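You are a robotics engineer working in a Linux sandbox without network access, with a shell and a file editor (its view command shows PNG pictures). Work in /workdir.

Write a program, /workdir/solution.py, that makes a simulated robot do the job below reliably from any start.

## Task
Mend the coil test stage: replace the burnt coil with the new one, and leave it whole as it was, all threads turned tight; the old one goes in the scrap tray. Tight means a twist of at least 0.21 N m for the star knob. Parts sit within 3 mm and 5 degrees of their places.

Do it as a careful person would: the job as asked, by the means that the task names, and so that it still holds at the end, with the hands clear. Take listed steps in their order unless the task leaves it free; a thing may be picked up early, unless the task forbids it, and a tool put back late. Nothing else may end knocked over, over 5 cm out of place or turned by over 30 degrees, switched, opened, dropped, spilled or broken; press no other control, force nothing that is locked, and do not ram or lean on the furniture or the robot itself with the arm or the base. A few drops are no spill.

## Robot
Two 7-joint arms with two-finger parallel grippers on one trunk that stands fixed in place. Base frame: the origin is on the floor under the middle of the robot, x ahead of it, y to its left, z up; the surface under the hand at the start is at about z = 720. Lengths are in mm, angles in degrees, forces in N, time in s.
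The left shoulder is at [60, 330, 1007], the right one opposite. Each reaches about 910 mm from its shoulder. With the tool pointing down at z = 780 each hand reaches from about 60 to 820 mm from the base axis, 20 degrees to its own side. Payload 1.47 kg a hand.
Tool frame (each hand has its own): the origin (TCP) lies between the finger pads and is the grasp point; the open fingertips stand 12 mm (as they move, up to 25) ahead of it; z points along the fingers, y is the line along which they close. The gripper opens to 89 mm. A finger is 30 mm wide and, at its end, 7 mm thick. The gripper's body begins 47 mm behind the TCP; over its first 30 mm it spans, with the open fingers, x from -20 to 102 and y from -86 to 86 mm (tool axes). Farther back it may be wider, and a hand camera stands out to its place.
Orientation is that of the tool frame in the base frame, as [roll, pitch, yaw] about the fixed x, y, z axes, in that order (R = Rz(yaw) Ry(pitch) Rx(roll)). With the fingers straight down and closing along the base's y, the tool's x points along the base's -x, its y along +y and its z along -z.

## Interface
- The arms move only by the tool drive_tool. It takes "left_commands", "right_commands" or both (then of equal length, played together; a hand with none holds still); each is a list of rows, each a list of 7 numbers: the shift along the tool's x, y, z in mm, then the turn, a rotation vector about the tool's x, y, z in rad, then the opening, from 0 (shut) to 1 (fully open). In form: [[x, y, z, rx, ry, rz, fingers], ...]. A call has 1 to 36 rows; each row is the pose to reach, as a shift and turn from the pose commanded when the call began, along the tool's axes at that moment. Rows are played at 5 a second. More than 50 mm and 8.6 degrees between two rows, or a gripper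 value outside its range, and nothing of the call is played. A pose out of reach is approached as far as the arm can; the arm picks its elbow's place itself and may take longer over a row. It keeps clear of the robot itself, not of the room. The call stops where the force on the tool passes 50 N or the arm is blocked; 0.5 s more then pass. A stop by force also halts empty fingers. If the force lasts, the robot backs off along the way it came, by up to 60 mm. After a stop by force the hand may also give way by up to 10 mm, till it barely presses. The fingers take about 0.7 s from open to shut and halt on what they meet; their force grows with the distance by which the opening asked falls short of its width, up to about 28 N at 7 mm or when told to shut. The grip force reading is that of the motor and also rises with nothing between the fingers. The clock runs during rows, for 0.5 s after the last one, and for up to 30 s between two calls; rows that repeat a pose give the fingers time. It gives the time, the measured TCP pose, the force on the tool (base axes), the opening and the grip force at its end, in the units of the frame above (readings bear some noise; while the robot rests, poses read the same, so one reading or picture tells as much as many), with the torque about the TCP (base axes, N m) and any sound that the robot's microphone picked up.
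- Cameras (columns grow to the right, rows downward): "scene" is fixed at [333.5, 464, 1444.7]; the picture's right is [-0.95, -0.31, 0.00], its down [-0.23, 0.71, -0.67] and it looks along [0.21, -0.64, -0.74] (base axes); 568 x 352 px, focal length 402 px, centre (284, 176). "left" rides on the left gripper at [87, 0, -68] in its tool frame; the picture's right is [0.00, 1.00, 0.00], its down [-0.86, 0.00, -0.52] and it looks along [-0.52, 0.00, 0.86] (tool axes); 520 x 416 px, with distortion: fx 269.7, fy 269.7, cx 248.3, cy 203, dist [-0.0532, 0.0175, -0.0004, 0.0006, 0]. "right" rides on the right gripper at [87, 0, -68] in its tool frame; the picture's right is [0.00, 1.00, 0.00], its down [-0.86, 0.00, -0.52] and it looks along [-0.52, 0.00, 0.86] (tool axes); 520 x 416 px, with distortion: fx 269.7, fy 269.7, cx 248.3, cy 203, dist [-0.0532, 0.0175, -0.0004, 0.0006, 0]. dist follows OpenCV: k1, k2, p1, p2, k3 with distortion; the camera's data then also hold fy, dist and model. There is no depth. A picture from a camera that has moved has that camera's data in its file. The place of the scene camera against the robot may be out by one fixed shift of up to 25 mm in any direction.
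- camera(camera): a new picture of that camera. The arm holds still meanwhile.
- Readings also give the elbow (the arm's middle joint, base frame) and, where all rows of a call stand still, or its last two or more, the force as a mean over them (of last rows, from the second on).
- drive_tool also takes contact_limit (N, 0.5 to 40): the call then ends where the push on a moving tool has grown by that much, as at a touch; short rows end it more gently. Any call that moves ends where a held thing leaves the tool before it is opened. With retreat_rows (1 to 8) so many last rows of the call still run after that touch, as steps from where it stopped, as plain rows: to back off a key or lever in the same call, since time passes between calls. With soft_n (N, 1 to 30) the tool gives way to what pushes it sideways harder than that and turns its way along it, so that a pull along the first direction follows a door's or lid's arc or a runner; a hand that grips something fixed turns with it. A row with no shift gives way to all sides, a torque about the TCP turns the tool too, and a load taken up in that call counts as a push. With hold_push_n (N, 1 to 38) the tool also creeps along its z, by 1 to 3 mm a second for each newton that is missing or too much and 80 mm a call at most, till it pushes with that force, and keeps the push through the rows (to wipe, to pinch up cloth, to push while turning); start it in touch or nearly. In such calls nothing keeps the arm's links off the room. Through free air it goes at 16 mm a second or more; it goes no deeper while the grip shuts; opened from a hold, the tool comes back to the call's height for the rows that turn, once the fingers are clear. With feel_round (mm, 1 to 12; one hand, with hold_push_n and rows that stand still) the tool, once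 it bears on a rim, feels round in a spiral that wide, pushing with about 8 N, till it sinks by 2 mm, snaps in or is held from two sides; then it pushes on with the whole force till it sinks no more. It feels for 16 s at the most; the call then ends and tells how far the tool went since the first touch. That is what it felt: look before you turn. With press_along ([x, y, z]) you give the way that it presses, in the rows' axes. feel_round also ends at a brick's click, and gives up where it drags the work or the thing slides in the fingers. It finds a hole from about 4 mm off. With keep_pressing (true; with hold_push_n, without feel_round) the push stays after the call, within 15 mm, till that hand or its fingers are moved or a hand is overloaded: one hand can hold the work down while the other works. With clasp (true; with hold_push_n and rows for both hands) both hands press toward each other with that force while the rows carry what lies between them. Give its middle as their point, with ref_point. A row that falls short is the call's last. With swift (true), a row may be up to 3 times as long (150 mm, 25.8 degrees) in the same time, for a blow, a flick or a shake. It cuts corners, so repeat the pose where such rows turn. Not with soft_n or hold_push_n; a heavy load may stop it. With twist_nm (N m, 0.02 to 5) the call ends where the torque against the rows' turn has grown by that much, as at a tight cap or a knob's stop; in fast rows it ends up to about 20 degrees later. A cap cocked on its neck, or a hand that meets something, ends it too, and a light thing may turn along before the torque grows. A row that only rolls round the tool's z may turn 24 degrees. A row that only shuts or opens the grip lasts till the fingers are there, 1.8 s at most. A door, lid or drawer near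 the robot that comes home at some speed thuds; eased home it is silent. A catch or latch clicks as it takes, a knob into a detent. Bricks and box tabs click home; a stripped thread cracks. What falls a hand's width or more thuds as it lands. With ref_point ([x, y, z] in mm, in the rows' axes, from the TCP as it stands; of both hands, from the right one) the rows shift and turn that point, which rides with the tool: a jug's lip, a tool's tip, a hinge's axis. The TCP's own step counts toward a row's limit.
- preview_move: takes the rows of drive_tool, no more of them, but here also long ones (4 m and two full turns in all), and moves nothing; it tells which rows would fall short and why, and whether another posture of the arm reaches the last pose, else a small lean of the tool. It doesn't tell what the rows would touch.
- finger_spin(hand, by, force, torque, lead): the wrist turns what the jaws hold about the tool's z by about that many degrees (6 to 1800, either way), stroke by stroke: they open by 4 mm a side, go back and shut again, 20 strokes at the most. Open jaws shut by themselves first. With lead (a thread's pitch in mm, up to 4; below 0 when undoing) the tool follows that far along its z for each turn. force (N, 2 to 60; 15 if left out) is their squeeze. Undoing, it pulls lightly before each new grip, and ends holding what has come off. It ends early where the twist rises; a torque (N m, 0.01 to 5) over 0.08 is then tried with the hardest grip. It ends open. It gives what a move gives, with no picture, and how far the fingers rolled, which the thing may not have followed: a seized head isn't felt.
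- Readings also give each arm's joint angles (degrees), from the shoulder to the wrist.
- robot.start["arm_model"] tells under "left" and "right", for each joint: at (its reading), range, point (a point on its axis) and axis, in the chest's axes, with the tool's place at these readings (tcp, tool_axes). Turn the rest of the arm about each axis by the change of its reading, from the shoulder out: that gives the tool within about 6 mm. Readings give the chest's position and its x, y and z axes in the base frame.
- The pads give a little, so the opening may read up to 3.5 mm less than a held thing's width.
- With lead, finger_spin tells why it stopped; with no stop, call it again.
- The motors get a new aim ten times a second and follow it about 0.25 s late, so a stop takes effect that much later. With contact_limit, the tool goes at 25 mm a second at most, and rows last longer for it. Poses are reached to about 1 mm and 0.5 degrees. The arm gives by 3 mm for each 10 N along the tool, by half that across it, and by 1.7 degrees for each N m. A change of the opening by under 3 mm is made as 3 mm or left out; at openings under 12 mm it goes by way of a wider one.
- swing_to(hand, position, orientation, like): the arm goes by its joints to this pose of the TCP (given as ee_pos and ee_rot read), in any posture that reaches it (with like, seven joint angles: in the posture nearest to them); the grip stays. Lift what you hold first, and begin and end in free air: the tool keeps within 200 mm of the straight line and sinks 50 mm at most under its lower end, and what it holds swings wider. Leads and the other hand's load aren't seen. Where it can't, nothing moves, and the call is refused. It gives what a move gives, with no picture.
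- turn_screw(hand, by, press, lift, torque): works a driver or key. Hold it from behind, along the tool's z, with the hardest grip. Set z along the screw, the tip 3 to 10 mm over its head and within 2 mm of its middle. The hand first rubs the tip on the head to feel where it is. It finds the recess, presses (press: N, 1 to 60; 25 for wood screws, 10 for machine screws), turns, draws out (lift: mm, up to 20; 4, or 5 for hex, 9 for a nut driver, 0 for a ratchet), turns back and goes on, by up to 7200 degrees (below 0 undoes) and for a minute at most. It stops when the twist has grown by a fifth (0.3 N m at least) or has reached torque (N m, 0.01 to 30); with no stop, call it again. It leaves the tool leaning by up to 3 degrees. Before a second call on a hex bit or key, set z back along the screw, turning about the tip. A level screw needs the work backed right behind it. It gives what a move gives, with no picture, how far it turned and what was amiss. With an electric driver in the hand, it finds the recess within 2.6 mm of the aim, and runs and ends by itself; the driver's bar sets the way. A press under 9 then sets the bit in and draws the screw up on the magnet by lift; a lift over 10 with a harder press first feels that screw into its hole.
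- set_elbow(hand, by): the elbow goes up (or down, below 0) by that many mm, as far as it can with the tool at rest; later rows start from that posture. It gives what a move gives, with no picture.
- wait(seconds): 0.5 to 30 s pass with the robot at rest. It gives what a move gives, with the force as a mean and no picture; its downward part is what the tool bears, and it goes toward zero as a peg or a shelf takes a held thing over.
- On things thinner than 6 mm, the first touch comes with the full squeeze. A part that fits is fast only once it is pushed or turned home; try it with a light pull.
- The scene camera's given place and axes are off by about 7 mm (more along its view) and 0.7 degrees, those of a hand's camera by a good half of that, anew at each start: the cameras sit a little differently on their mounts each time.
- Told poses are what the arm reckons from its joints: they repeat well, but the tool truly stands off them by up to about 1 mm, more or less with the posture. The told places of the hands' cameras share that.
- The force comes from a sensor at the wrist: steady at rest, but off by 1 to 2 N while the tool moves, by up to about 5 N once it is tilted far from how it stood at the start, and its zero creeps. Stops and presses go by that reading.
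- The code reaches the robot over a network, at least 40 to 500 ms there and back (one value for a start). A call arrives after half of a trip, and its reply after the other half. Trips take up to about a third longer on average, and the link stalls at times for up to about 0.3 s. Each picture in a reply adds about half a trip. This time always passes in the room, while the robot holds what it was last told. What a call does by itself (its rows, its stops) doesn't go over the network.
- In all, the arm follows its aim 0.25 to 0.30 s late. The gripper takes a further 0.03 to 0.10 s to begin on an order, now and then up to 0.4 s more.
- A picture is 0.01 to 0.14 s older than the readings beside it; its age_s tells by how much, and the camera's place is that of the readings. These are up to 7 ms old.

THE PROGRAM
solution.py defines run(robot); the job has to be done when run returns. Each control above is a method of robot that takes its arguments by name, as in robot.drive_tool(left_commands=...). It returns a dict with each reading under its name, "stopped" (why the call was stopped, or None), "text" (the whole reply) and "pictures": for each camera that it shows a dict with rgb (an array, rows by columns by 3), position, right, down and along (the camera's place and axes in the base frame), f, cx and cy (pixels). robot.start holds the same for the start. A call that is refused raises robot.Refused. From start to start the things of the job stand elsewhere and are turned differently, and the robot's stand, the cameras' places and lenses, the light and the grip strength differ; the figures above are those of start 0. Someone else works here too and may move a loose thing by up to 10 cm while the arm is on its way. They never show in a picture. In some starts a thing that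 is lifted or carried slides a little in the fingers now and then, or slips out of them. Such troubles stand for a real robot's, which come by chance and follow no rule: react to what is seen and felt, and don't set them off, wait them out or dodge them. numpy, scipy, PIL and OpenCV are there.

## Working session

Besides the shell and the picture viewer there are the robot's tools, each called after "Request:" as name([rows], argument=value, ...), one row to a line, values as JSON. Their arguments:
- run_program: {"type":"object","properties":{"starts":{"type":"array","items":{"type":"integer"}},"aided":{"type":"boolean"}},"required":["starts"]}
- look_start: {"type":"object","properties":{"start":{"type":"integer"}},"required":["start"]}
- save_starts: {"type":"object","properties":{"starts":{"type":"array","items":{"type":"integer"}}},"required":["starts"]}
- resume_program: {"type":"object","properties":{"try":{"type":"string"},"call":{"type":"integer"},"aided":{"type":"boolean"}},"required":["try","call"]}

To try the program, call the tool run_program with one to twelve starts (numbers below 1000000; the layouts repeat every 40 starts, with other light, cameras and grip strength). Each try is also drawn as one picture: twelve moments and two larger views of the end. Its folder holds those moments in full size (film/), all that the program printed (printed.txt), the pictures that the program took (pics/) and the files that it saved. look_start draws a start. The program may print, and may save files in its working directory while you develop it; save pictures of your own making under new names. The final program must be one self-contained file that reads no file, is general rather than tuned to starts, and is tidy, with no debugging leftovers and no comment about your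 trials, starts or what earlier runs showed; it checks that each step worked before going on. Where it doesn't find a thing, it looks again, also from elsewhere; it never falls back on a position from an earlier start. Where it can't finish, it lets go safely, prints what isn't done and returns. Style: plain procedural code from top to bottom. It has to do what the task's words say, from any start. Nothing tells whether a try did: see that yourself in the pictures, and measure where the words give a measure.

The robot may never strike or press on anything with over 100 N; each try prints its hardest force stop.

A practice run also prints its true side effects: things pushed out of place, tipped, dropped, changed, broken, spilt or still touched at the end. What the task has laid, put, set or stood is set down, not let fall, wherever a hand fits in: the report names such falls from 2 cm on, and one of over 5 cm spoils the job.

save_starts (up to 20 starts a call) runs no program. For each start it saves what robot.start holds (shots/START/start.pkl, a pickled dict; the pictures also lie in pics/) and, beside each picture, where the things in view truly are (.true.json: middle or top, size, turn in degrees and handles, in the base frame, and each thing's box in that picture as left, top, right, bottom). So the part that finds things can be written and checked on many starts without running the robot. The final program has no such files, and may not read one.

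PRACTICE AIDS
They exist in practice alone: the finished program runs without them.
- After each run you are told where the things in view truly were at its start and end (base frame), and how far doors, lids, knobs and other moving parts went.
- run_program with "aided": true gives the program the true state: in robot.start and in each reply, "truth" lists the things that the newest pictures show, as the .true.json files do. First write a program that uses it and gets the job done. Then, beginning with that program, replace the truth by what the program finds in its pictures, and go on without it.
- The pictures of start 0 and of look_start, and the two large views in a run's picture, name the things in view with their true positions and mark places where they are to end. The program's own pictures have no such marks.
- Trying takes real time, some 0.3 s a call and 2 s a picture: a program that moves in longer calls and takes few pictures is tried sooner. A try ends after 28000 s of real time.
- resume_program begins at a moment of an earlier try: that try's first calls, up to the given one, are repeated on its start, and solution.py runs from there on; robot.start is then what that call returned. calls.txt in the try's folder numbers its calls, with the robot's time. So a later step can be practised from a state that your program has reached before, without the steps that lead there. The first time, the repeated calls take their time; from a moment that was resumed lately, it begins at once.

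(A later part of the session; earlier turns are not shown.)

```bash
cd /workdir && ls && ls dev dev/src_v1 2>/dev/null; ls runs | tail -30; cat dev/build.sh; cat src/1_head.py src/2_vision.py
```

```text
dev
pics
runs
shots
solution.py
src
start0
dev:
R.pkl
a.png
b.png
base.py
bench.py
build.sh
cal0.py
cal1.pkl
cal1.py
clean.py
cmp.py
col0.pkl
col0.py
col1.py
e1.py
e2.py
e3.py
e4.py
e5.py
e6.py
e7.py
geo0.py
grid.py
hook.py
lg.sh
mont.py
mounts.pkl
neg.py
neg_0.pkl
neg_1.pkl
neg_2.pkl
neg_5.pkl
neg_6.pkl
neg_7.pkl
off.py
ortho.py
pos_a.pkl
pos_b.pkl
prof.py
replay.py
scene0.png
scene1.png
scene2.png
scene3.png
scene4.png
show.py
src_v1
t1.py
t2.py
t3.py
t4.py
t5.py
t6.py
tab.py
tri.py
util.py
weak.py
weak2.py

dev/src_v1:
1_head.py
2_vision.py
3_arm.py
4_find.py
5_job.py
011_start46
011_start47
011_start50
011_start71
011_start73
012_start80
012_start81
012_start82
013_start120
013_start127
013_start131
013_start133
013_start135
013_start143
013_start148
013_start151
013_start153
013_start157
014_start163
014_start164
014_start165
014_start166
014_start168
014_start169
014_start170
014_start172
014_start174
014_start176
014_start177
014_start193
#!/bin/sh
cd /workdir; cat src/[1-9]_*.py > dev/clean.py
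if [ "$1" = clean ]; then cp dev/clean.py solution.py; else cat dev/clean.py dev/hook.py > solution.py; fi
python3 -m pyflakes dev/clean.py 2>/dev/null; python3 -c "import ast;ast.parse(open('/workdir/solution.py').read())"; wc -l dev/clean.py
"""Mend the coil test stage.

The two star knobs are undone and parked, the clamp is lifted off, the burnt coil goes
into the scrap tray and the new one into the cradle; then clamp and knobs go back and
the knobs are turned tight. Things are found by fitting the outlines of simple solid
models to the hand cameras' pictures.

Lengths are in mm and angles in degrees. A pose is a 4 x 4 matrix in the base frame.
"""
import cv2
import numpy as np
from numpy.linalg import inv, norm
from scipy.spatial.transform import Rotation

TABLE = 720.0
UP = np.array([0.0, 0.0, 1.0])
SIDE = {'right': 1, 'left': -1}

# Each material as log(red / green), log(green / blue) and log brightness against the table.
TONES = {'table': (0.19, 0.16, 0.0), 'wood': (0.15, 0.18, 0.45), 'steel': (-0.02, -0.05, 0.25),
         'white': (0.06, 0.08, 0.4), 'orange': (0.59, 0.58, 0.0), 'copper': (0.55, 0.58, -0.2),
         'red': (0.97, 0.11, -0.2), 'brass': (0.22, 0.6, -0.1), 'dark': (0.05, 0.02, -0.8),
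         'burnt': (0.1, 0.06, -0.9), 'hand': (0.03, 0.03, -0.7), 'shiny': (0.1, 0.1, 0.3)}
TONE_WEIGHTS = np.array([2.0, 2.0, 1.0], np.float32)

# How far a fit may move a thing: along and about x, y and z.
RESTING = (30, 30, 0.01, 0.01, 0.01, 30)
SEATED = (2, 2, 0.01, 0.01, 0.01, 2)
GRIPPED = (3, 2, 8, 0.5, 5, 1)

CLEAR = TABLE + 106    # what is carried stays above this, and so above the stage's knobs
HOVER = 45             # the last look is taken this far above a grasp
SEEN = 0.65            # the least score of a fit that counts as seeing a thing
PITCH = 1.25           # of the knobs' thread
TIGHT = 0.33           # N m aimed for; 0.21 is asked

arms = {}      # per hand: yaw, opening, what it holds, and the camera's mount correction
things = {}    # per name: solids, pose and how it is gripped
job = {}       # the robot, its last readings and what is known of the table


class Mishap(Exception):
    """A step didn't go as it should."""


# ---------------------------------------------------------------- poses

def shifted(position, yaw=0.0):
    """The upright pose at a position."""
    return twist([*position, 0, 0, yaw])


def twist(step):
    """The pose given by a shift and a rotation vector."""
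    pose = np.eye(4)
    pose[:3, 3] = step[:3]
    pose[:3, :3] = Rotation.from_rotvec(np.radians(step[3:])).as_matrix()
    return pose


def apply(pose, points):
    return np.asarray(points, float) @ pose[:3, :3].T + pose[:3, 3]


def heading(pose):
    """The turn about the vertical, read from the pose's y axis."""
    return np.degrees(np.arctan2(-pose[0, 1], pose[1, 1]))


def nearest_turn(angle, to, period=360.0):
    return to + (angle - to + period / 2) % period - period / 2


# ---------------------------------------------------------------- solid models

def prism(material, corners, low, high, along='z', spacing=3.0):
    """A convex solid: its face planes, and points on its edges with their two faces."""
    corners = np.asarray(corners, float)
    count = len(corners)
    sides = np.roll(corners, -1, 0) - corners
    outward = np.c_[sides[:, 1], -sides[:, 0], np.zeros(count)] / norm(sides, axis=1)[:, None]
    normals = np.r_[outward, [-UP, UP]]
    low, high = sorted((low, high))
    edges = []
    for i, corner in enumerate(corners):
        for start, run, other in (([*corner, low], [*sides[i], 0], count),
                                  ([*corner, high], [*sides[i], 0], count + 1),
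                                  ([*corner, low], [0, 0, high - low], (i - 1) % count)):
            run = np.array(run, float)
            pieces = max(round(norm(run) / spacing), int(norm(run) > 1))
            edges += [[start + run * (k + 0.5) / pieces, run / norm(run), normals[i], normals[other]]
                      for k in range(pieces)]
    order = [0, 1, 2] if along == 'z' else [0, 2, 1]
    return {'material': material, 'normals': normals[:, order], 'edges': np.array(edges)[:, :, order],
            'offsets': np.r_[(outward[:, :2] * corners).sum(1), -low, high]}


def box(material, xs, ys, zs, spacing=3.0):
    (x0, x1), (y0, y1) = sorted(xs), sorted(ys)
    return prism(material, [(x0, y0), (x1, y0), (x1, y1), (x0, y1)], *zs, spacing=spacing)


def polygon(radius, count, x=0.0, y=0.0):
    """A regular polygon whose sides lie at the radius."""
    angles = (np.arange(count) + 0.5) * 2 * np.pi / count
    return np.c_[np.cos(angles), np.sin(angles)] * radius / np.cos(np.pi / count) + [x, y]


def placed(solids, pose):
    moved = []
    for solid in solids:
        normals, edges = solid['normals'] @ pose[:3, :3].T, solid['edges'] @ pose[:3, :3].T
        edges[:, 0] += pose[:3, 3]
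        moved.append({'material': solid['material'], 'normals': normals, 'edges': edges,
                      'offsets': solid['offsets'] + normals @ pose[:3, 3]})
    return moved


def stage_solids():
    """Board, cradle, rails, end stops, posts and studs; the rails run along y."""
    rail = [(-18, 12), (18, 12), (18, 36.5), (11.4, 41), (-11.4, 41), (-18, 36.5)]
    solids = [box('wood', (-77.9, 77.9), (-139.8, 139.8), (0, 11.8), 6),
              box('dark', (-33, 33), (-22.5, 22.5), (12, 16))]
    for side in (-1, 1):
        solids += [box('dark', (side * 29, side * 33), (-22.5, 22.5), (12, 30)),
                   prism('steel', rail, side * 22.6, side * 130.2, 'y', 5),
                   box('orange', (-17.8, 17.8), (side * 130.2, side * 135.8), (12, 48.8)),
                   prism('shiny', polygon(8, 8, side * 53), 12, 66, spacing=8),
                   prism('shiny', polygon(4, 8, side * 53), 66, 82, spacing=8)]
    return solids


def knob_solids():
    """Brass ring, hub and five-lobed star, about the knob's middle."""
    lobes = np.radians(np.arange(5) * 72)
    return ([prism('brass', polygon(5.9, 20), 9, 9.2), prism('dark', polygon(8.2, 12), -9, 0),
             prism('dark', polygon(12, 10), 0, 9)]
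            + [prism('dark', polygon(5.3, 10, 10.1 * np.cos(a), 10.1 * np.sin(a)), 0, 9) for a in lobes])


def clamp_solids():
    """Bar along x, cross bar and grip block, about the clamp's middle."""
    return [box('orange', (-64.8, 64.8), (-10, 10), (-13, -5)),
            box('orange', (-4.8, 4.8), (-22.8, 22.8), (-13, -5)),
            box('orange', (-12.8, 12.8), (-6.8, 6.8), (-5, 13))]


def coil_solids(flange, winding):
    """Winding and two eight-sided flanges; the axis runs along y."""
    return ([prism(winding, polygon(19, 24), -18.3, 18.3, 'y')]
            + [prism(flange, polygon(24.6, 8), side * 18.3, side * 21.9, 'y') for side in (-1, 1)])


def tray_solids():
    solids = [box('red', (-54, 54), (-54, 54), (0, 4), 6)]
    for side in (-1, 1):
        solids += [box('red', (side * 53, side * 56.5), (-55, 55), (2, 30), 6),
                   box('red', (-55, 55), (side * 53, side * 56.5), (2, 30), 6)]
    return solids


def fingertip(gap):
    """How far the fingertips stand ahead of the TCP; the fingers swing on 55 mm links."""
    return np.sqrt(55 ** 2 - (gap / 2 - 9) ** 2) - 30


def hand_solids(gap):
    """The gripper's body, the camera, then the fingers and their links, in the tool frame."""
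    tip = fingertip(gap)
    solids = [box('hand', (-20, 20), (-86, 86), (-120, -47), 10),
              box('hand', (20, 102), (-25, 25), (-120, -47), 10)]
    for side in (-1, 1):
        for width, thickness, back, front in ((15.5, 8, 60, 0), (15.5, 13, 60, 15), (20, 42, 80, 38)):
            solids.append(box('hand', (-width, width), (side * (gap / 2 + 0.7), side * (gap / 2 + thickness)),
                              (tip - back, tip - front), 8))
    return solids


# ---------------------------------------------------------------- fitting models to pictures

def make_view(picture, mount, tool, gap):
    """A picture without distortion, with its camera's pose and the hand that shows in it."""
    lens = np.array([[picture['f'], 0, picture['cx']],
                     [0, picture.get('fy', picture['f']), picture['cy']], [0, 0, 1.0]])
    distortion = np.array(picture.get('dist', np.zeros(5)), float)
    rgb = cv2.undistort(np.ascontiguousarray(picture['rgb']), lens, distortion).astype(np.float32)
    red, green, blue = np.log(rgb + 8).transpose(2, 0, 1)
    told = shifted(picture['position'])
    axes = np.array([picture['right'], picture['down'], picture['along']]).T
    told[:3, :3] = Rotation.from_matrix(axes).as_matrix()
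    return {'rgb': rgb, 'lens': lens, 'told': told, 'camera': told @ mount,
            'tone': np.dstack([red - green, green - blue, np.log(rgb.mean(2) + 8)]),
            'hand': placed(hand_solids(gap)[2:], tool)}


def project(view, points):
    seen = apply(inv(view['camera']), points) @ view['lens'].T
    return seen[..., :2] / np.maximum(seen[..., 2:], 1)


def in_picture(view, pixels):
    height, width = view['rgb'].shape[:2]
    return ((pixels > 4) & (pixels < [width - 5, height - 5])).all(-1)


def on_level(view, pixel, height):
    """Where the ray through a pixel meets a level plane."""
    eye, ray = view['camera'][:3, 3], view['camera'][:3, :3] @ inv(view['lens']) @ [*pixel, 1]
    return eye + ray * (height - eye[2]) / min(ray[2], -1e-3)


def sample(image, pixels):
    """The image's values at a table of pixel positions."""
    pixels = pixels.astype(np.float32)
    return cv2.remap(image, pixels[..., 0], pixels[..., 1], cv2.INTER_LINEAR,
                     borderMode=cv2.BORDER_REPLICATE)


def first_hit(solids, eye, rays):
    """For each ray the number of the solid that it meets first, or -1."""
    depth, hit = np.full(len(rays), np.inf), np.full(len(rays), -1)
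    for number, solid in enumerate(solids):
        rate = solid['normals'] @ rays.T + 1e-12
        crossing = (solid['offsets'] - solid['normals'] @ eye)[:, None] / rate
        enter = np.where(rate < 0, crossing, -np.inf).max(0)
        leave = np.where(rate > 0, crossing, np.inf).min(0)
        nearer = (0 < enter) & (enter < leave) & (enter < depth)
        depth[nearer], hit[nearer] = enter[nearer], number
    return hit


def overlap(solids, others):
    """How deep two sets of solids reach into each other; below 0 where they stay apart."""
    deepest = -np.inf
    for first, second in ((solids, others), (others, solids)) if others else ():
        points = np.concatenate([solid['edges'][:, 0] for solid in first])
        for solid in second:
            deepest = max(deepest, (solid['offsets'] - points @ solid['normals'].T).min(1).max())
    return deepest


def outline(view, solids, others):
    """The visible outline of solids: points, pixels, outward normals and the change of tone."""
    eye = view['camera'][:3, 3]
    everything = solids + others + view['hand']
    materials = np.array([solid['material'] for solid in everything] + ['table'])
    tones = np.array([TONES[material] for material in materials]) * TONE_WEIGHTS
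    edges = np.concatenate([solid['edges'] for solid in solids])
    owner = np.repeat(np.arange(len(solids)), [len(solid['edges']) for solid in solids])
    facing = np.einsum('nk,nfk->nf', edges[:, 0] - eye, edges[:, 2:])
    rim = (facing.prod(1) < 0) & (materials[owner] != 'shiny')
    edges, owner = edges[rim], owner[rim]
    points, rays = edges[:, 0], edges[:, 0] - eye
    outward = np.cross(edges[:, 1], rays)
    outward *= (np.sign((outward * edges[:, 2:].sum(1)).sum(1)) / norm(outward, axis=1))[:, None]
    margin = outward * 2 * norm(rays, axis=1)[:, None] / view['lens'][0, 0]
    probes = np.r_[rays - 0.05 * margin, rays - margin, rays + margin]
    on, inside, outside = first_hit(everything, eye, probes).reshape(3, -1)
    pixels = project(view, points)
    normals = (project(view, points + 0.1 * edges[:, 1]) - pixels)[:, ::-1] * [1, -1]
    sense = np.sign((normals * (project(view, points + outward) - pixels)).sum(1))
    normals *= (sense / (norm(normals, axis=1) + 1e-9))[:, None]
    change = tones[owner] - tones[outside]
    covered = (on >= len(solids)) | ~in_picture(view, pixels)
    keep = ((on == owner) & (materials[inside] == materials[owner]) & ~covered
            & (norm(change, axis=1) > 0.4) & (materials[outside] != 'shiny'))
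    return {'points': points[keep], 'pixels': pixels[keep], 'normals': normals[keep],
            'change': change[keep], 'shown': 1 - covered.mean()}


def agreement(view, line, shifts, span=1.8):
    """From 0 to 1: how well an edge runs along the shifted outline, with about the due change of tone."""
    pixels, out = line['pixels'][:, None] + shifts, span * line['normals'][:, None]
    across, along = [(sample(view['tone'], pixels - way) - sample(view['tone'], pixels + way)) * TONE_WEIGHTS
                     for way in (out, out[..., ::-1] * [1, -1])]
    size = norm(across, axis=2) + 1e-6
    alike = np.einsum('nsk,nk->ns', across, line['change']) / size / norm(line['change'], axis=1)[:, None]
    factors = size / 0.3, 1.6 * (1 - norm(along, axis=2) / size), (alike + 0.5) / 0.8
    return np.clip(factors, 0, 1).prod(0)


def best_shift(view, line, reach):
    """The shift in the picture that suits an outline best, and how well it does."""
    steps = np.linspace(-reach, reach, 23)
    shifts = np.stack(np.meshgrid(steps, steps), -1).reshape(-1, 2)
    scores = agreement(view, line, shifts[None], max(1.8, reach / 12)).mean(0)
    return shifts[scores.argmax()], scores.max()


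def edge_offsets(view, line, reach):
    """For each outline point, how far out its edge lies in the picture and how sure that is."""
    steps = np.arange(-reach - 1, reach + 1.1, 0.5)
    shifts = steps[None, :, None] * line['normals'][:, None]
    colours = sample(view['rgb'], line['pixels'][:, None] + shifts)
    steps, suits = steps[2:-2], agreement(view, line, shifts[:, 2:-2])
    strength = norm(colours[:, 4:] - colours[:, :-4], axis=2) * suits
    peak = (strength * np.exp(-0.5 * (steps / reach) ** 2)).argmax(1).clip(1, len(steps) - 2)
    rows = np.arange(len(peak))
    before, top, after = (strength[rows, peak + k] for k in (-1, 0, 1))
    fine = 0.25 * (before - after) / np.minimum(before - 2 * top + after, -1e-6)
    return steps[peak] + fine.clip(-0.5, 0.5), suits[rows, peak] * (top > 0.9 * np.maximum(before, after))


def outline_rates(view, line, frame):
    """How far each outline point moves outward for unit steps along and about a frame's axes."""
    moves = [frame @ twist(0.01 * unit) @ inv(frame) for unit in np.eye(6)]
    return np.array([((project(view, apply(move, line['points'])) - line['pixels'])
                      * line['normals']).sum(1) / 0.01 for move in moves]).T


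def robust_step(rates, offsets, trust, slack, so_far, spread):
    """Least squares that discounts stray edges and holds the total step within its slack."""
    prior, step = 4 / np.square(slack), np.zeros(len(slack))
    for widen in (4, 2, 1, 1, 1):
        weights = trust / (1 + ((offsets - rates @ step) / (widen * spread)) ** 2)
        step = np.linalg.solve(rates.T * weights @ rates + np.diag(prior),
                               rates.T * weights @ offsets - prior * so_far)
    return step


def fit(view, solids, pose, others, slack=RESTING, axes=np.eye(4), search=12):
    """Move a model till its outline lies on the picture's edges: the pose and a score up to 1."""
    so_far = np.zeros(6)
    for reach in (search, 5, 3, 3, 2, 2, None):
        line = outline(view, placed(solids, pose), others)
        if len(line['points']) < 20 or line['shown'] < 0.3:
            return pose, 0.0
        if reach is None:
            across = np.array([-0.6, 0, 0.6])[None, :, None] * line['normals'][:, None]
            return pose, agreement(view, line, across).max(1).mean()
        if reach == search:
            offsets, trust = line['normals'] @ best_shift(view, line, search)[0], 1.0
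        else:
            offsets, trust = edge_offsets(view, line, reach)
        frame = axes.copy()
        frame[:3, 3] = pose[:3, 3]
        step = robust_step(outline_rates(view, line, frame), offsets, trust, slack, so_far, reach / 4)
        pose, so_far = frame @ twist(step) @ inv(frame) @ pose, so_far + step


def blobs(view, material):
    """Middles and areas of the patches that have about a material's colour."""
    red, yellow, light = cv2.GaussianBlur(view['tone'], (0, 0), 0.8).transpose(2, 0, 1)
    if material == 'red':
        mask = (red > 0.55) & (yellow < 0.6 * red)
    elif material == 'orange':
        mask = (red > 0.33) & (yellow > 0.3) & (yellow > 0.55 * red)
    else:
        gloom = light + red + yellow
        mask = gloom < np.median(gloom) - 0.6
    mask = cv2.morphologyEx(mask.astype(np.uint8), cv2.MORPH_CLOSE, np.ones((7, 7)))
    _, _, stats, middles = cv2.connectedComponentsWithStats(mask)
    return zip(middles[1:], stats[1:, cv2.CC_STAT_AREA])


def detect(view, thing, others, near, within, level=TABLE):
    """The best pose of a thing that rests on a level within some distance of a point, and its score."""
    guesses = []
    for middle, area in blobs(view, thing['colour']):
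        spot = on_level(view, middle, level + thing['patch_height'])
        size = thing['patch_size'] * view['lens'][0, 0] / apply(inv(view['camera']), spot)[2]
        if norm(spot[:2] - near[:2]) > within or not 0.4 < np.sqrt(area) / size < 2:
            continue
        search = max(12, 0.3 * size)
        for yaw in np.linspace(-0.5, 0.5, thing['guesses'], endpoint=False) * thing['period']:
            pose = shifted([*spot[:2], level + thing['height']], yaw)
            line = outline(view, placed(thing['solids'], pose), [])
            if len(line['points']) >= 20 and line['shown'] > 0.5:
                guesses.append((best_shift(view, line, search)[1], pose, search))
    guesses.sort(key=lambda guess: -guess[0])
    fits = [fit(view, thing['solids'], pose, others, search=search) for _, pose, search in guesses[:8]]
    fits = [found for found in fits if overlap(placed(thing['solids'], found[0]), others) < 6]
    return max(fits, key=lambda found: found[1], default=(None, 0.0))


def calibrate(views, solids, others, pose):
    """Fit a camera's mount and the stage's pose together to views from several sides."""
    slack, so_far = np.array([4, 4, 4, 0.4, 0.4, 0.4, *RESTING]), np.zeros(12)
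    start = pose
    for reach in (None, 5, 3, 3, 2, 2):
        rates, offsets, trust = [], [], []
        for view in views:
            line = outline(view, placed(solids, pose), placed(others, pose))
            if reach is None:
                found = line['normals'] @ best_shift(view, line, 24)[0], np.ones(len(line['points']))
            else:
                found = edge_offsets(view, line, reach)
            rates.append(np.c_[-outline_rates(view, line, view['camera']), outline_rates(view, line, pose)])
            offsets.append(found[0])
            trust.append(found[1])
        so_far += robust_step(np.concatenate(rates), np.concatenate(offsets), np.concatenate(trust),
                              slack, so_far, (reach or 12) / 4)
        pose = start @ twist(so_far[6:])
        for view in views:
            view['camera'] = view['told'] @ twist(so_far[:6])
    good = (np.abs(np.concatenate(offsets)) < 1.2) * np.concatenate(trust)
    return twist(so_far[:6]), pose, good.mean()
```

```bash
cd /workdir && cat src/3_arm.py src/4_find.py
```

```text
# ---------------------------------------------------------------- moving an arm

def command(control, **arguments):
    reply = getattr(job['robot'], control)(**arguments)
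    if 'right_ee_pos' in reply:
        job['readings'] = reply
    return reply


def reading(hand, name):
    return np.array(job['readings'][f'{hand}_{name}'], float)


def tool(hand):
    """The tool's measured pose."""
    pose = shifted(reading(hand, 'ee_pos'))
    pose[:3, :3] = Rotation.from_euler('xyz', reading(hand, 'ee_rot'), degrees=True).as_matrix()
    return pose


def tool_pose(position, yaw, lean):
    """Fingers down. At yaw 0 the camera is toward the robot; a lean below 0 raises the camera."""
    pose = shifted(position)
    pose[:3, :3] = Rotation.from_euler('ZXY', [180 + yaw, 180, -lean], degrees=True).as_matrix()
    return pose


def stance(hand):
    """The tool's position, yaw and lean."""
    pose = tool(hand)
    return pose[:3, 3], nearest_turn(heading(pose), arms[hand]['yaw']), -np.degrees(np.arcsin(pose[2, 0]))


def shoulder(hand):
    return np.array([60.0, -330.0 * SIDE[hand], 1007.0])


def middle_yaw(hand, position):
    """The yaw in the middle of the wrist's range, at which the camera is on the far side."""
    away = position - shoulder(hand)
    return np.degrees(np.arctan2(away[1], away[0])) - 180 * SIDE[hand]


def reaches(hand, position, yaw, lean):
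    """Whether the wrist, 247 behind the TCP and 76 to the side, is well within the arm's length."""
    along = tool_pose(position, yaw, lean)[:3, 2]
    back = shoulder(hand) - (position - 247 * along)
    return np.hypot(norm(np.cross(back, along)) - 76, back @ along) < 634


def drive(hand, rows, **limits):
    """Play rows and tell why they stopped, if they did. A held thing is kept track of."""
    arm = arms[hand]
    rows = [[*map(float, row), arm['opening'] / 89] for row in rows]
    stopped = command('drive_tool', **{f'{hand}_commands': rows}, **limits)['stopped']
    name = arm['holds']
    if name:
        things[name]['pose'] = tool(hand) @ arm['in_hand']
        if 'left the tool' in (stopped or '') or reading(hand, 'finger_gap') < things[name]['width'] - 6:
            things[name]['lost'] = True
            open_fingers(hand, things[name]['opening'])
            raise Mishap(f'the {name} slipped out of the fingers')
    return stopped


def open_fingers(hand, opening):
    arms[hand].update(opening=opening, holds=None)
    drive(hand, np.zeros((2, 6)))


def move(hand, position, yaw=None, lean=None, step=40.0, **limits):
    """Go straight to a pose. With a limit, tell whether it ended at a touch."""
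    while True:
        start, (here, old_yaw, old_lean) = tool(hand), stance(hand)
        yaw, lean = old_yaw if yaw is None else yaw, old_lean if lean is None else lean
        count = int(max(norm(position - here) / step, np.hypot(yaw - old_yaw, lean - old_lean) / 7.5)) + 1
        rows = []
        for part in np.arange(1, min(count, 36) + 1) / count:
            arms[hand]['yaw'] = old_yaw + (yaw - old_yaw) * part
            row = inv(start) @ tool_pose(here + (position - here) * part, arms[hand]['yaw'],
                                         old_lean + (lean - old_lean) * part)
            rows.append([*row[:3, 3], *Rotation.from_matrix(row[:3, :3]).as_rotvec()])
        stopped = drive(hand, rows, **limits)
        if stopped and not limits:
            raise Mishap(f'the {hand} arm was {stopped}')
        if stopped or count <= 36:
            return bool(stopped)


def settle(hand, position, yaw, lean, within):
    """Correct the pose till the tool rests close to it."""
    for _ in range(5):
        command('wait', seconds=0.5)
        here, now_yaw, now_lean = stance(hand)
        if norm((here - position) * [1, 1, 0.4]) < within and np.hypot(now_yaw - yaw, now_lean - lean) < 0.8:
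            return
        move(hand, position, yaw, lean, step=10)
    if norm(stance(hand)[0] - position) > 4:
        raise Mishap(f"the {hand} arm doesn't reach its pose")


def travel_height(hand):
    """The height of the TCP at which the fingers and their load pass over the stage."""
    name = arms[hand]['holds']
    if not name:
        return CLEAR + 40
    return CLEAR + things[name]['height'] + tool(hand)[2, 3] - things[name]['pose'][2, 3]


def travel(hand, position, yaw, lean):
    """Go up, across and carefully down to a pose, with the other hand out of the way."""
    other = 'left' if hand == 'right' else 'right'
    if not arms[other]['resting']:
        rest(other)
    cross_to(hand, np.array(position, float), yaw, lean)
    arms[hand]['resting'] = False


def cross_to(hand, position, yaw, lean):
    here, old_yaw, _ = stance(hand)
    if norm((position - here)[:2]) > 15 or abs(yaw - old_yaw) > 20:
        safe = travel_height(hand)
        if here[2] < safe - 2:
            move(hand, np.array([*here[:2], safe]))
        move(hand, np.array([*position[:2], max(position[2], safe)]), yaw, lean)
    if position[2] > travel_height(hand) - 1 or position[2] > stance(hand)[0][2] + 5:
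        move(hand, position, yaw, lean)
    elif move(hand, position, yaw, lean, step=5, contact_limit=8):
        move(hand, stance(hand)[0] + 20 * UP)
        raise Mishap(f'the {hand} hand met something on its way down')


def swing(hand, position, yaw):
    """Take the elbow-up posture that leaves the wrist half a turn to either side."""
    bearing = SIDE[hand] * middle_yaw(hand, position) + 180
    angles = Rotation.from_matrix(tool_pose(position, yaw, 0)[:3, :3]).as_euler('xyz', degrees=True)
    command('swing_to', hand=hand, position=position.tolist(), orientation=angles.tolist(),
            like=[float(angle) for angle in (bearing, 10, 0, 100, 0, 70, bearing - 180 - SIDE[hand] * yaw)])
    arms[hand]['yaw'] = yaw


def rest(hand):
    """Withdraw a hand to its own side, well above the table."""
    position, yaw = np.array([420.0, -400.0 * SIDE[hand], TABLE + 280]), -180.0 * SIDE[hand]
    cross_to(hand, position, yaw, 0)
    if abs(reading(hand, 'joint angles')[2]) > 30:
        swing(hand, position, yaw)
    arms[hand]['resting'] = True


# ---------------------------------------------------------------- knowing where things are

def describe_things():
    """What each thing looks like, where on the stage it belongs and how it is gripped.

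    height: of its origin when it rests; period: the turn after which it looks the same;
    colour, patch_height, patch_size: the patch that gives it away in a picture;
    grip: the height above its origin that the pads take; depth: how far the tips go past that;
    entry: how far above its seat it begins to engage.
    """
    coil = {'period': 180, 'guesses': 12, 'height': 25, 'patch_height': 25, 'seat': (0, 0, 41),
            'entry': 25, 'width': 44, 'opening': 64, 'grip': 13, 'depth': 8}
    knob = {'solids': knob_solids(), 'colour': 'dark', 'period': 72, 'guesses': 4, 'height': 9,
            'patch_height': 12, 'patch_size': 28, 'entry': 8, 'width': 29, 'opening': 44,
            'grip': 4.5, 'depth': 8}
    things.clear()
    things.update({
        'stage': {'solids': stage_solids(), 'colour': 'orange', 'period': 180, 'guesses': 30,
                  'height': 0, 'patch_height': 76, 'patch_size': 50},
        'tray': {'solids': tray_solids(), 'colour': 'red', 'period': 90, 'guesses': 9,
                 'height': 0, 'patch_height': 15, 'patch_size': 115},
        'new coil': dict(coil, solids=coil_solids('white', 'copper'), colour='orange', patch_size=32),
        'burnt coil': dict(coil, solids=coil_solids('burnt', 'burnt'), colour='dark', patch_size=52),
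        'clamp': {'solids': clamp_solids(), 'colour': 'orange', 'period': 180, 'guesses': 24,
                  'height': 13, 'patch_height': 10, 'patch_size': 55, 'seat': (0, 0, 79),
                  'entry': 16, 'width': 14, 'opening': 34, 'grip': 5, 'depth': 7},
        'near knob': dict(knob, seat=(-53, 0, 83)),
        'far knob': dict(knob, seat=(53, 0, 83))})
    for thing in things.values():
        thing.update(pose=None, lost=True)


def place(name):
    return things[name]['pose'][:3, 3]


def seat(name):
    return things['stage']['pose'] @ shifted(things[name]['seat'])


def on_seat(name):
    """Whether a thing is on or in its place on the stage, if not yet quite home."""
    if things[name]['lost'] or 'seat' not in things[name]:
        return False
    off = place(name) - seat(name)[:3, 3]
    return norm(off[:2]) < 7 and abs(off[2]) < things[name]['entry'] + 2


def scenery(*without):
    """The solids of all things whose place is known."""
    return [solid for name, thing in things.items() if name not in without and not thing['lost']
            for solid in placed(thing['solids'], thing['pose'])]


def set_stage(pose):
    """Note the stage's pose; what sits on it moves along."""
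    change = pose @ inv(things['stage']['pose'])
    held = [arm['holds'] for arm in arms.values()]
    for name in [name for name in things if on_seat(name) and name not in held] + ['stage']:
        things[name]['pose'] = change @ things[name]['pose']


def look(hand):
    """A view from a hand's camera. It also follows the held thing and the stage, where that is near."""
    command('wait', seconds=0.5)
    arm = arms[hand]
    picture = command('camera', camera=hand)['pictures'][hand]
    view = make_view(picture, arm['mount'], tool(hand), reading(hand, 'finger_gap'))
    name = arm['holds']
    if name:
        things[name]['pose'] = tool(hand) @ arm['in_hand']
        if not refit(view, name, GRIPPED, shifted((0, 0, 0), heading(tool(hand))), search=24):
            raise Mishap(f"the {name} doesn't sit in the fingers as it should")
        arm['in_hand'] = inv(tool(hand)) @ things[name]['pose']
    if arm['calibrated'] and norm((tool(hand)[:3, 3] - place('stage'))[:2]) < 90:
        pose, score = fit(view, things['stage']['solids'], things['stage']['pose'], scenery('stage'))
        if score > SEEN:
            set_stage(pose)
    return view


def refit(view, name, slack=RESTING, axes=np.eye(4), search=15):
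    """Look for a thing close to where it is thought to be; tell whether it is there."""
    thing, others = things[name], scenery(name)
    turns = (0,)
    if slack == RESTING and on_seat(name):
        slack = SEATED
    if 'knob' in name:
        turns, slack = (0, 18, 36, 54), (*slack[:5], 20)
    fits = [fit(view, thing['solids'], thing['pose'] @ shifted((0, 0, 0), turn), others, slack, axes, search)
            for turn in turns]
    pose, score = max(fits, key=lambda found: found[1])
    if score > SEEN:
        thing.update(pose=pose, lost=False)
    return score > SEEN


def spot(view, name):
    """Look for a thing anywhere in a view; tell whether it is there."""
    thing, others = things[name], scenery(name)
    first_time = thing['pose'] is None
    near, within = (np.array([550.0, 0]), 550) if first_time else (place(name), 300)
    levels = (0,) if first_time or name == 'tray' else (0, 4, 12)
    found = [detect(view, thing, others, near, within, TABLE + level) for level in levels]
    if not first_time and 'seat' in thing and norm((near - seat(name)[:3, 3])[:2]) < 40:
        pose, score = fit(view, thing['solids'], seat(name), others)
        found.append((pose, score * (overlap(placed(thing['solids'], pose), others) < 3)))
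    pose, score = max(found, key=lambda one: one[1])
    if score > SEEN:
        thing.update(pose=pose, lost=False)
    return score > SEEN


def lookouts(name):
    """Poses to look from: above where a thing was last, then all over the table."""
    if things[name]['pose'] is not None:
        last = np.array([*place(name)[:2], TABLE + 190])
        hand = min(SIDE, key=lambda side: norm(last - shoulder(side)))
        for turn in (0, 80, -80):
            yaw = middle_yaw(hand, last) + turn
            yield hand, within_reach(hand, last, yaw, 0), yaw, 0
    for x, y, z, yaw in ((470, -220, 290, -12), (520, -260, 250, -180), (560, -20, 240, -180),
                         (420, -40, 250, -20), (600, -330, 220, -25)):
        for hand, side in SIDE.items():
            yield hand, np.array([x, y * side, TABLE + z]), yaw * side, 0


def within_reach(hand, position, yaw, lean):
    """The position, drawn toward the shoulder as far as need be."""
    position = np.array(position, float)
    while not reaches(hand, position, yaw, lean):
        position += 0.005 * (shoulder(hand) - position) * [1, 1, 0]
    return position


def search(name):
    """Look from one place after another till a thing is found."""
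    things[name]['lost'] = True
    for hand, position, yaw, lean in lookouts(name):
        travel(hand, position, yaw, lean)
        open_fingers(hand, 89)
        if spot(look(hand), name):
            return
    raise Mishap(f'the {name} is nowhere to be seen')


def calibrate_camera(hand):
    """View the whole stage from four poses, and learn from that how the hand's camera is mounted."""
    middle, side = middle_yaw(hand, place('stage')), SIDE[hand]
    views = []
    for yaw, height, lean in ((middle + 85 * side, 160, -12), (-180 * side, 180, -12),
                              (-180 * side, 146, 0), (middle - 85 * side, 160, -12)):
        travel(hand, within_reach(hand, place('stage') + height * UP, yaw, lean), yaw, lean)
        views.append(look(hand))
    loose = [solid for name in things if on_seat(name)
             for solid in placed(things[name]['solids'], shifted(things[name]['seat']))]
    rings = [solid for solid in loose if solid['material'] == 'brass']
    rest_of_them = [solid for solid in loose if solid['material'] != 'brass']
    mount, pose, score = calibrate(views, things['stage']['solids'] + rings, rest_of_them,
                                   things['stage']['pose'])
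    if score < SEEN:
        raise Mishap(f"the {hand} camera's views of the stage don't agree")
    arms[hand].update(mount=mount, calibrated=True)
    set_stage(pose)


def survey():
    """Find the stage, the tray and the new coil, and calibrate both cameras."""
    for hand in ('left', 'right'):
        swing(hand, np.array([470.0, -220.0 * SIDE[hand], TABLE + 290]), -12.0 * SIDE[hand])
    views = [look(hand) for hand in SIDE]
    for name in ('stage', 'tray', 'new coil'):
        if not any(spot(view, name) for view in views):
            search(name)
        if name == 'stage':
            things[name]['pose'] = shifted(place(name), nearest_turn(heading(things[name]['pose']), 0, 180))
            for part in ('burnt coil', 'clamp', 'near knob', 'far knob'):
                things[part].update(pose=seat(part), lost=False)
    for hand in sorted(SIDE, key=lambda side: -norm(place('stage') - shoulder(side))):
        calibrate_camera(hand)
    front = apply(things['stage']['pose'], (-185, 0, 240))
    travel(hand, front, -180 * SIDE[hand], 0)
    job['front'] = look(hand)


def parking_spot(name):
    """A pose for a thing on bare table, near the stage and away from all else."""
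    view, thing, stage = job['front'], things[name], things['stage']['pose']
    tone = cv2.GaussianBlur(view['tone'], (0, 0), 1.2) * TONE_WEIGHTS
    edges = norm(np.dstack(np.gradient(tone, axis=(0, 1))), axis=2)
    odd = norm(tone[..., :2] - TONE_WEIGHTS[:2] * TONES['table'][:2], axis=2)
    clutter = (np.maximum(edges - 0.05, 0) + np.maximum(odd - 0.35, 0)).astype(np.float32)
    length, wanted = (75, -170) if name == 'clamp' else (35, -280)
    patch = np.stack(np.meshgrid(np.arange(-length, length + 1, 2), np.arange(-36, 37, 2), [0]), -1)[:, :, 0]
    taken = np.concatenate([solid['edges'][:, 0] for solid in scenery(name)] + job['blocked'])
    taken = apply(inv(stage), taken)
    best = (np.inf, None)
    for x in range(-300, -165, 10):
        for y in range(-260, 261, 10):
            # The fingers need little room beside low things, their links more beside tall ones.
            room = np.where(taken[:, 2] > 28, 95, 45)
            if ((np.abs(taken[:, 0] - x) < length + room - 40) & (np.abs(taken[:, 1] - y) < room)).any():
                continue
            pixels = project(view, apply(stage, patch + [x, y, 0]))
            unsure = sample(clutter, pixels).max() + 0.2 * (~in_picture(view, pixels)).mean()
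            best = min(best, (np.hypot(3 * (x - wanted), y) + 3000 * unsure, (x, y)))
    if best[1] is None:
        raise Mishap(f'there is no room on the table for the {name}')
    return stage @ shifted((*best[1], thing['height']))
```

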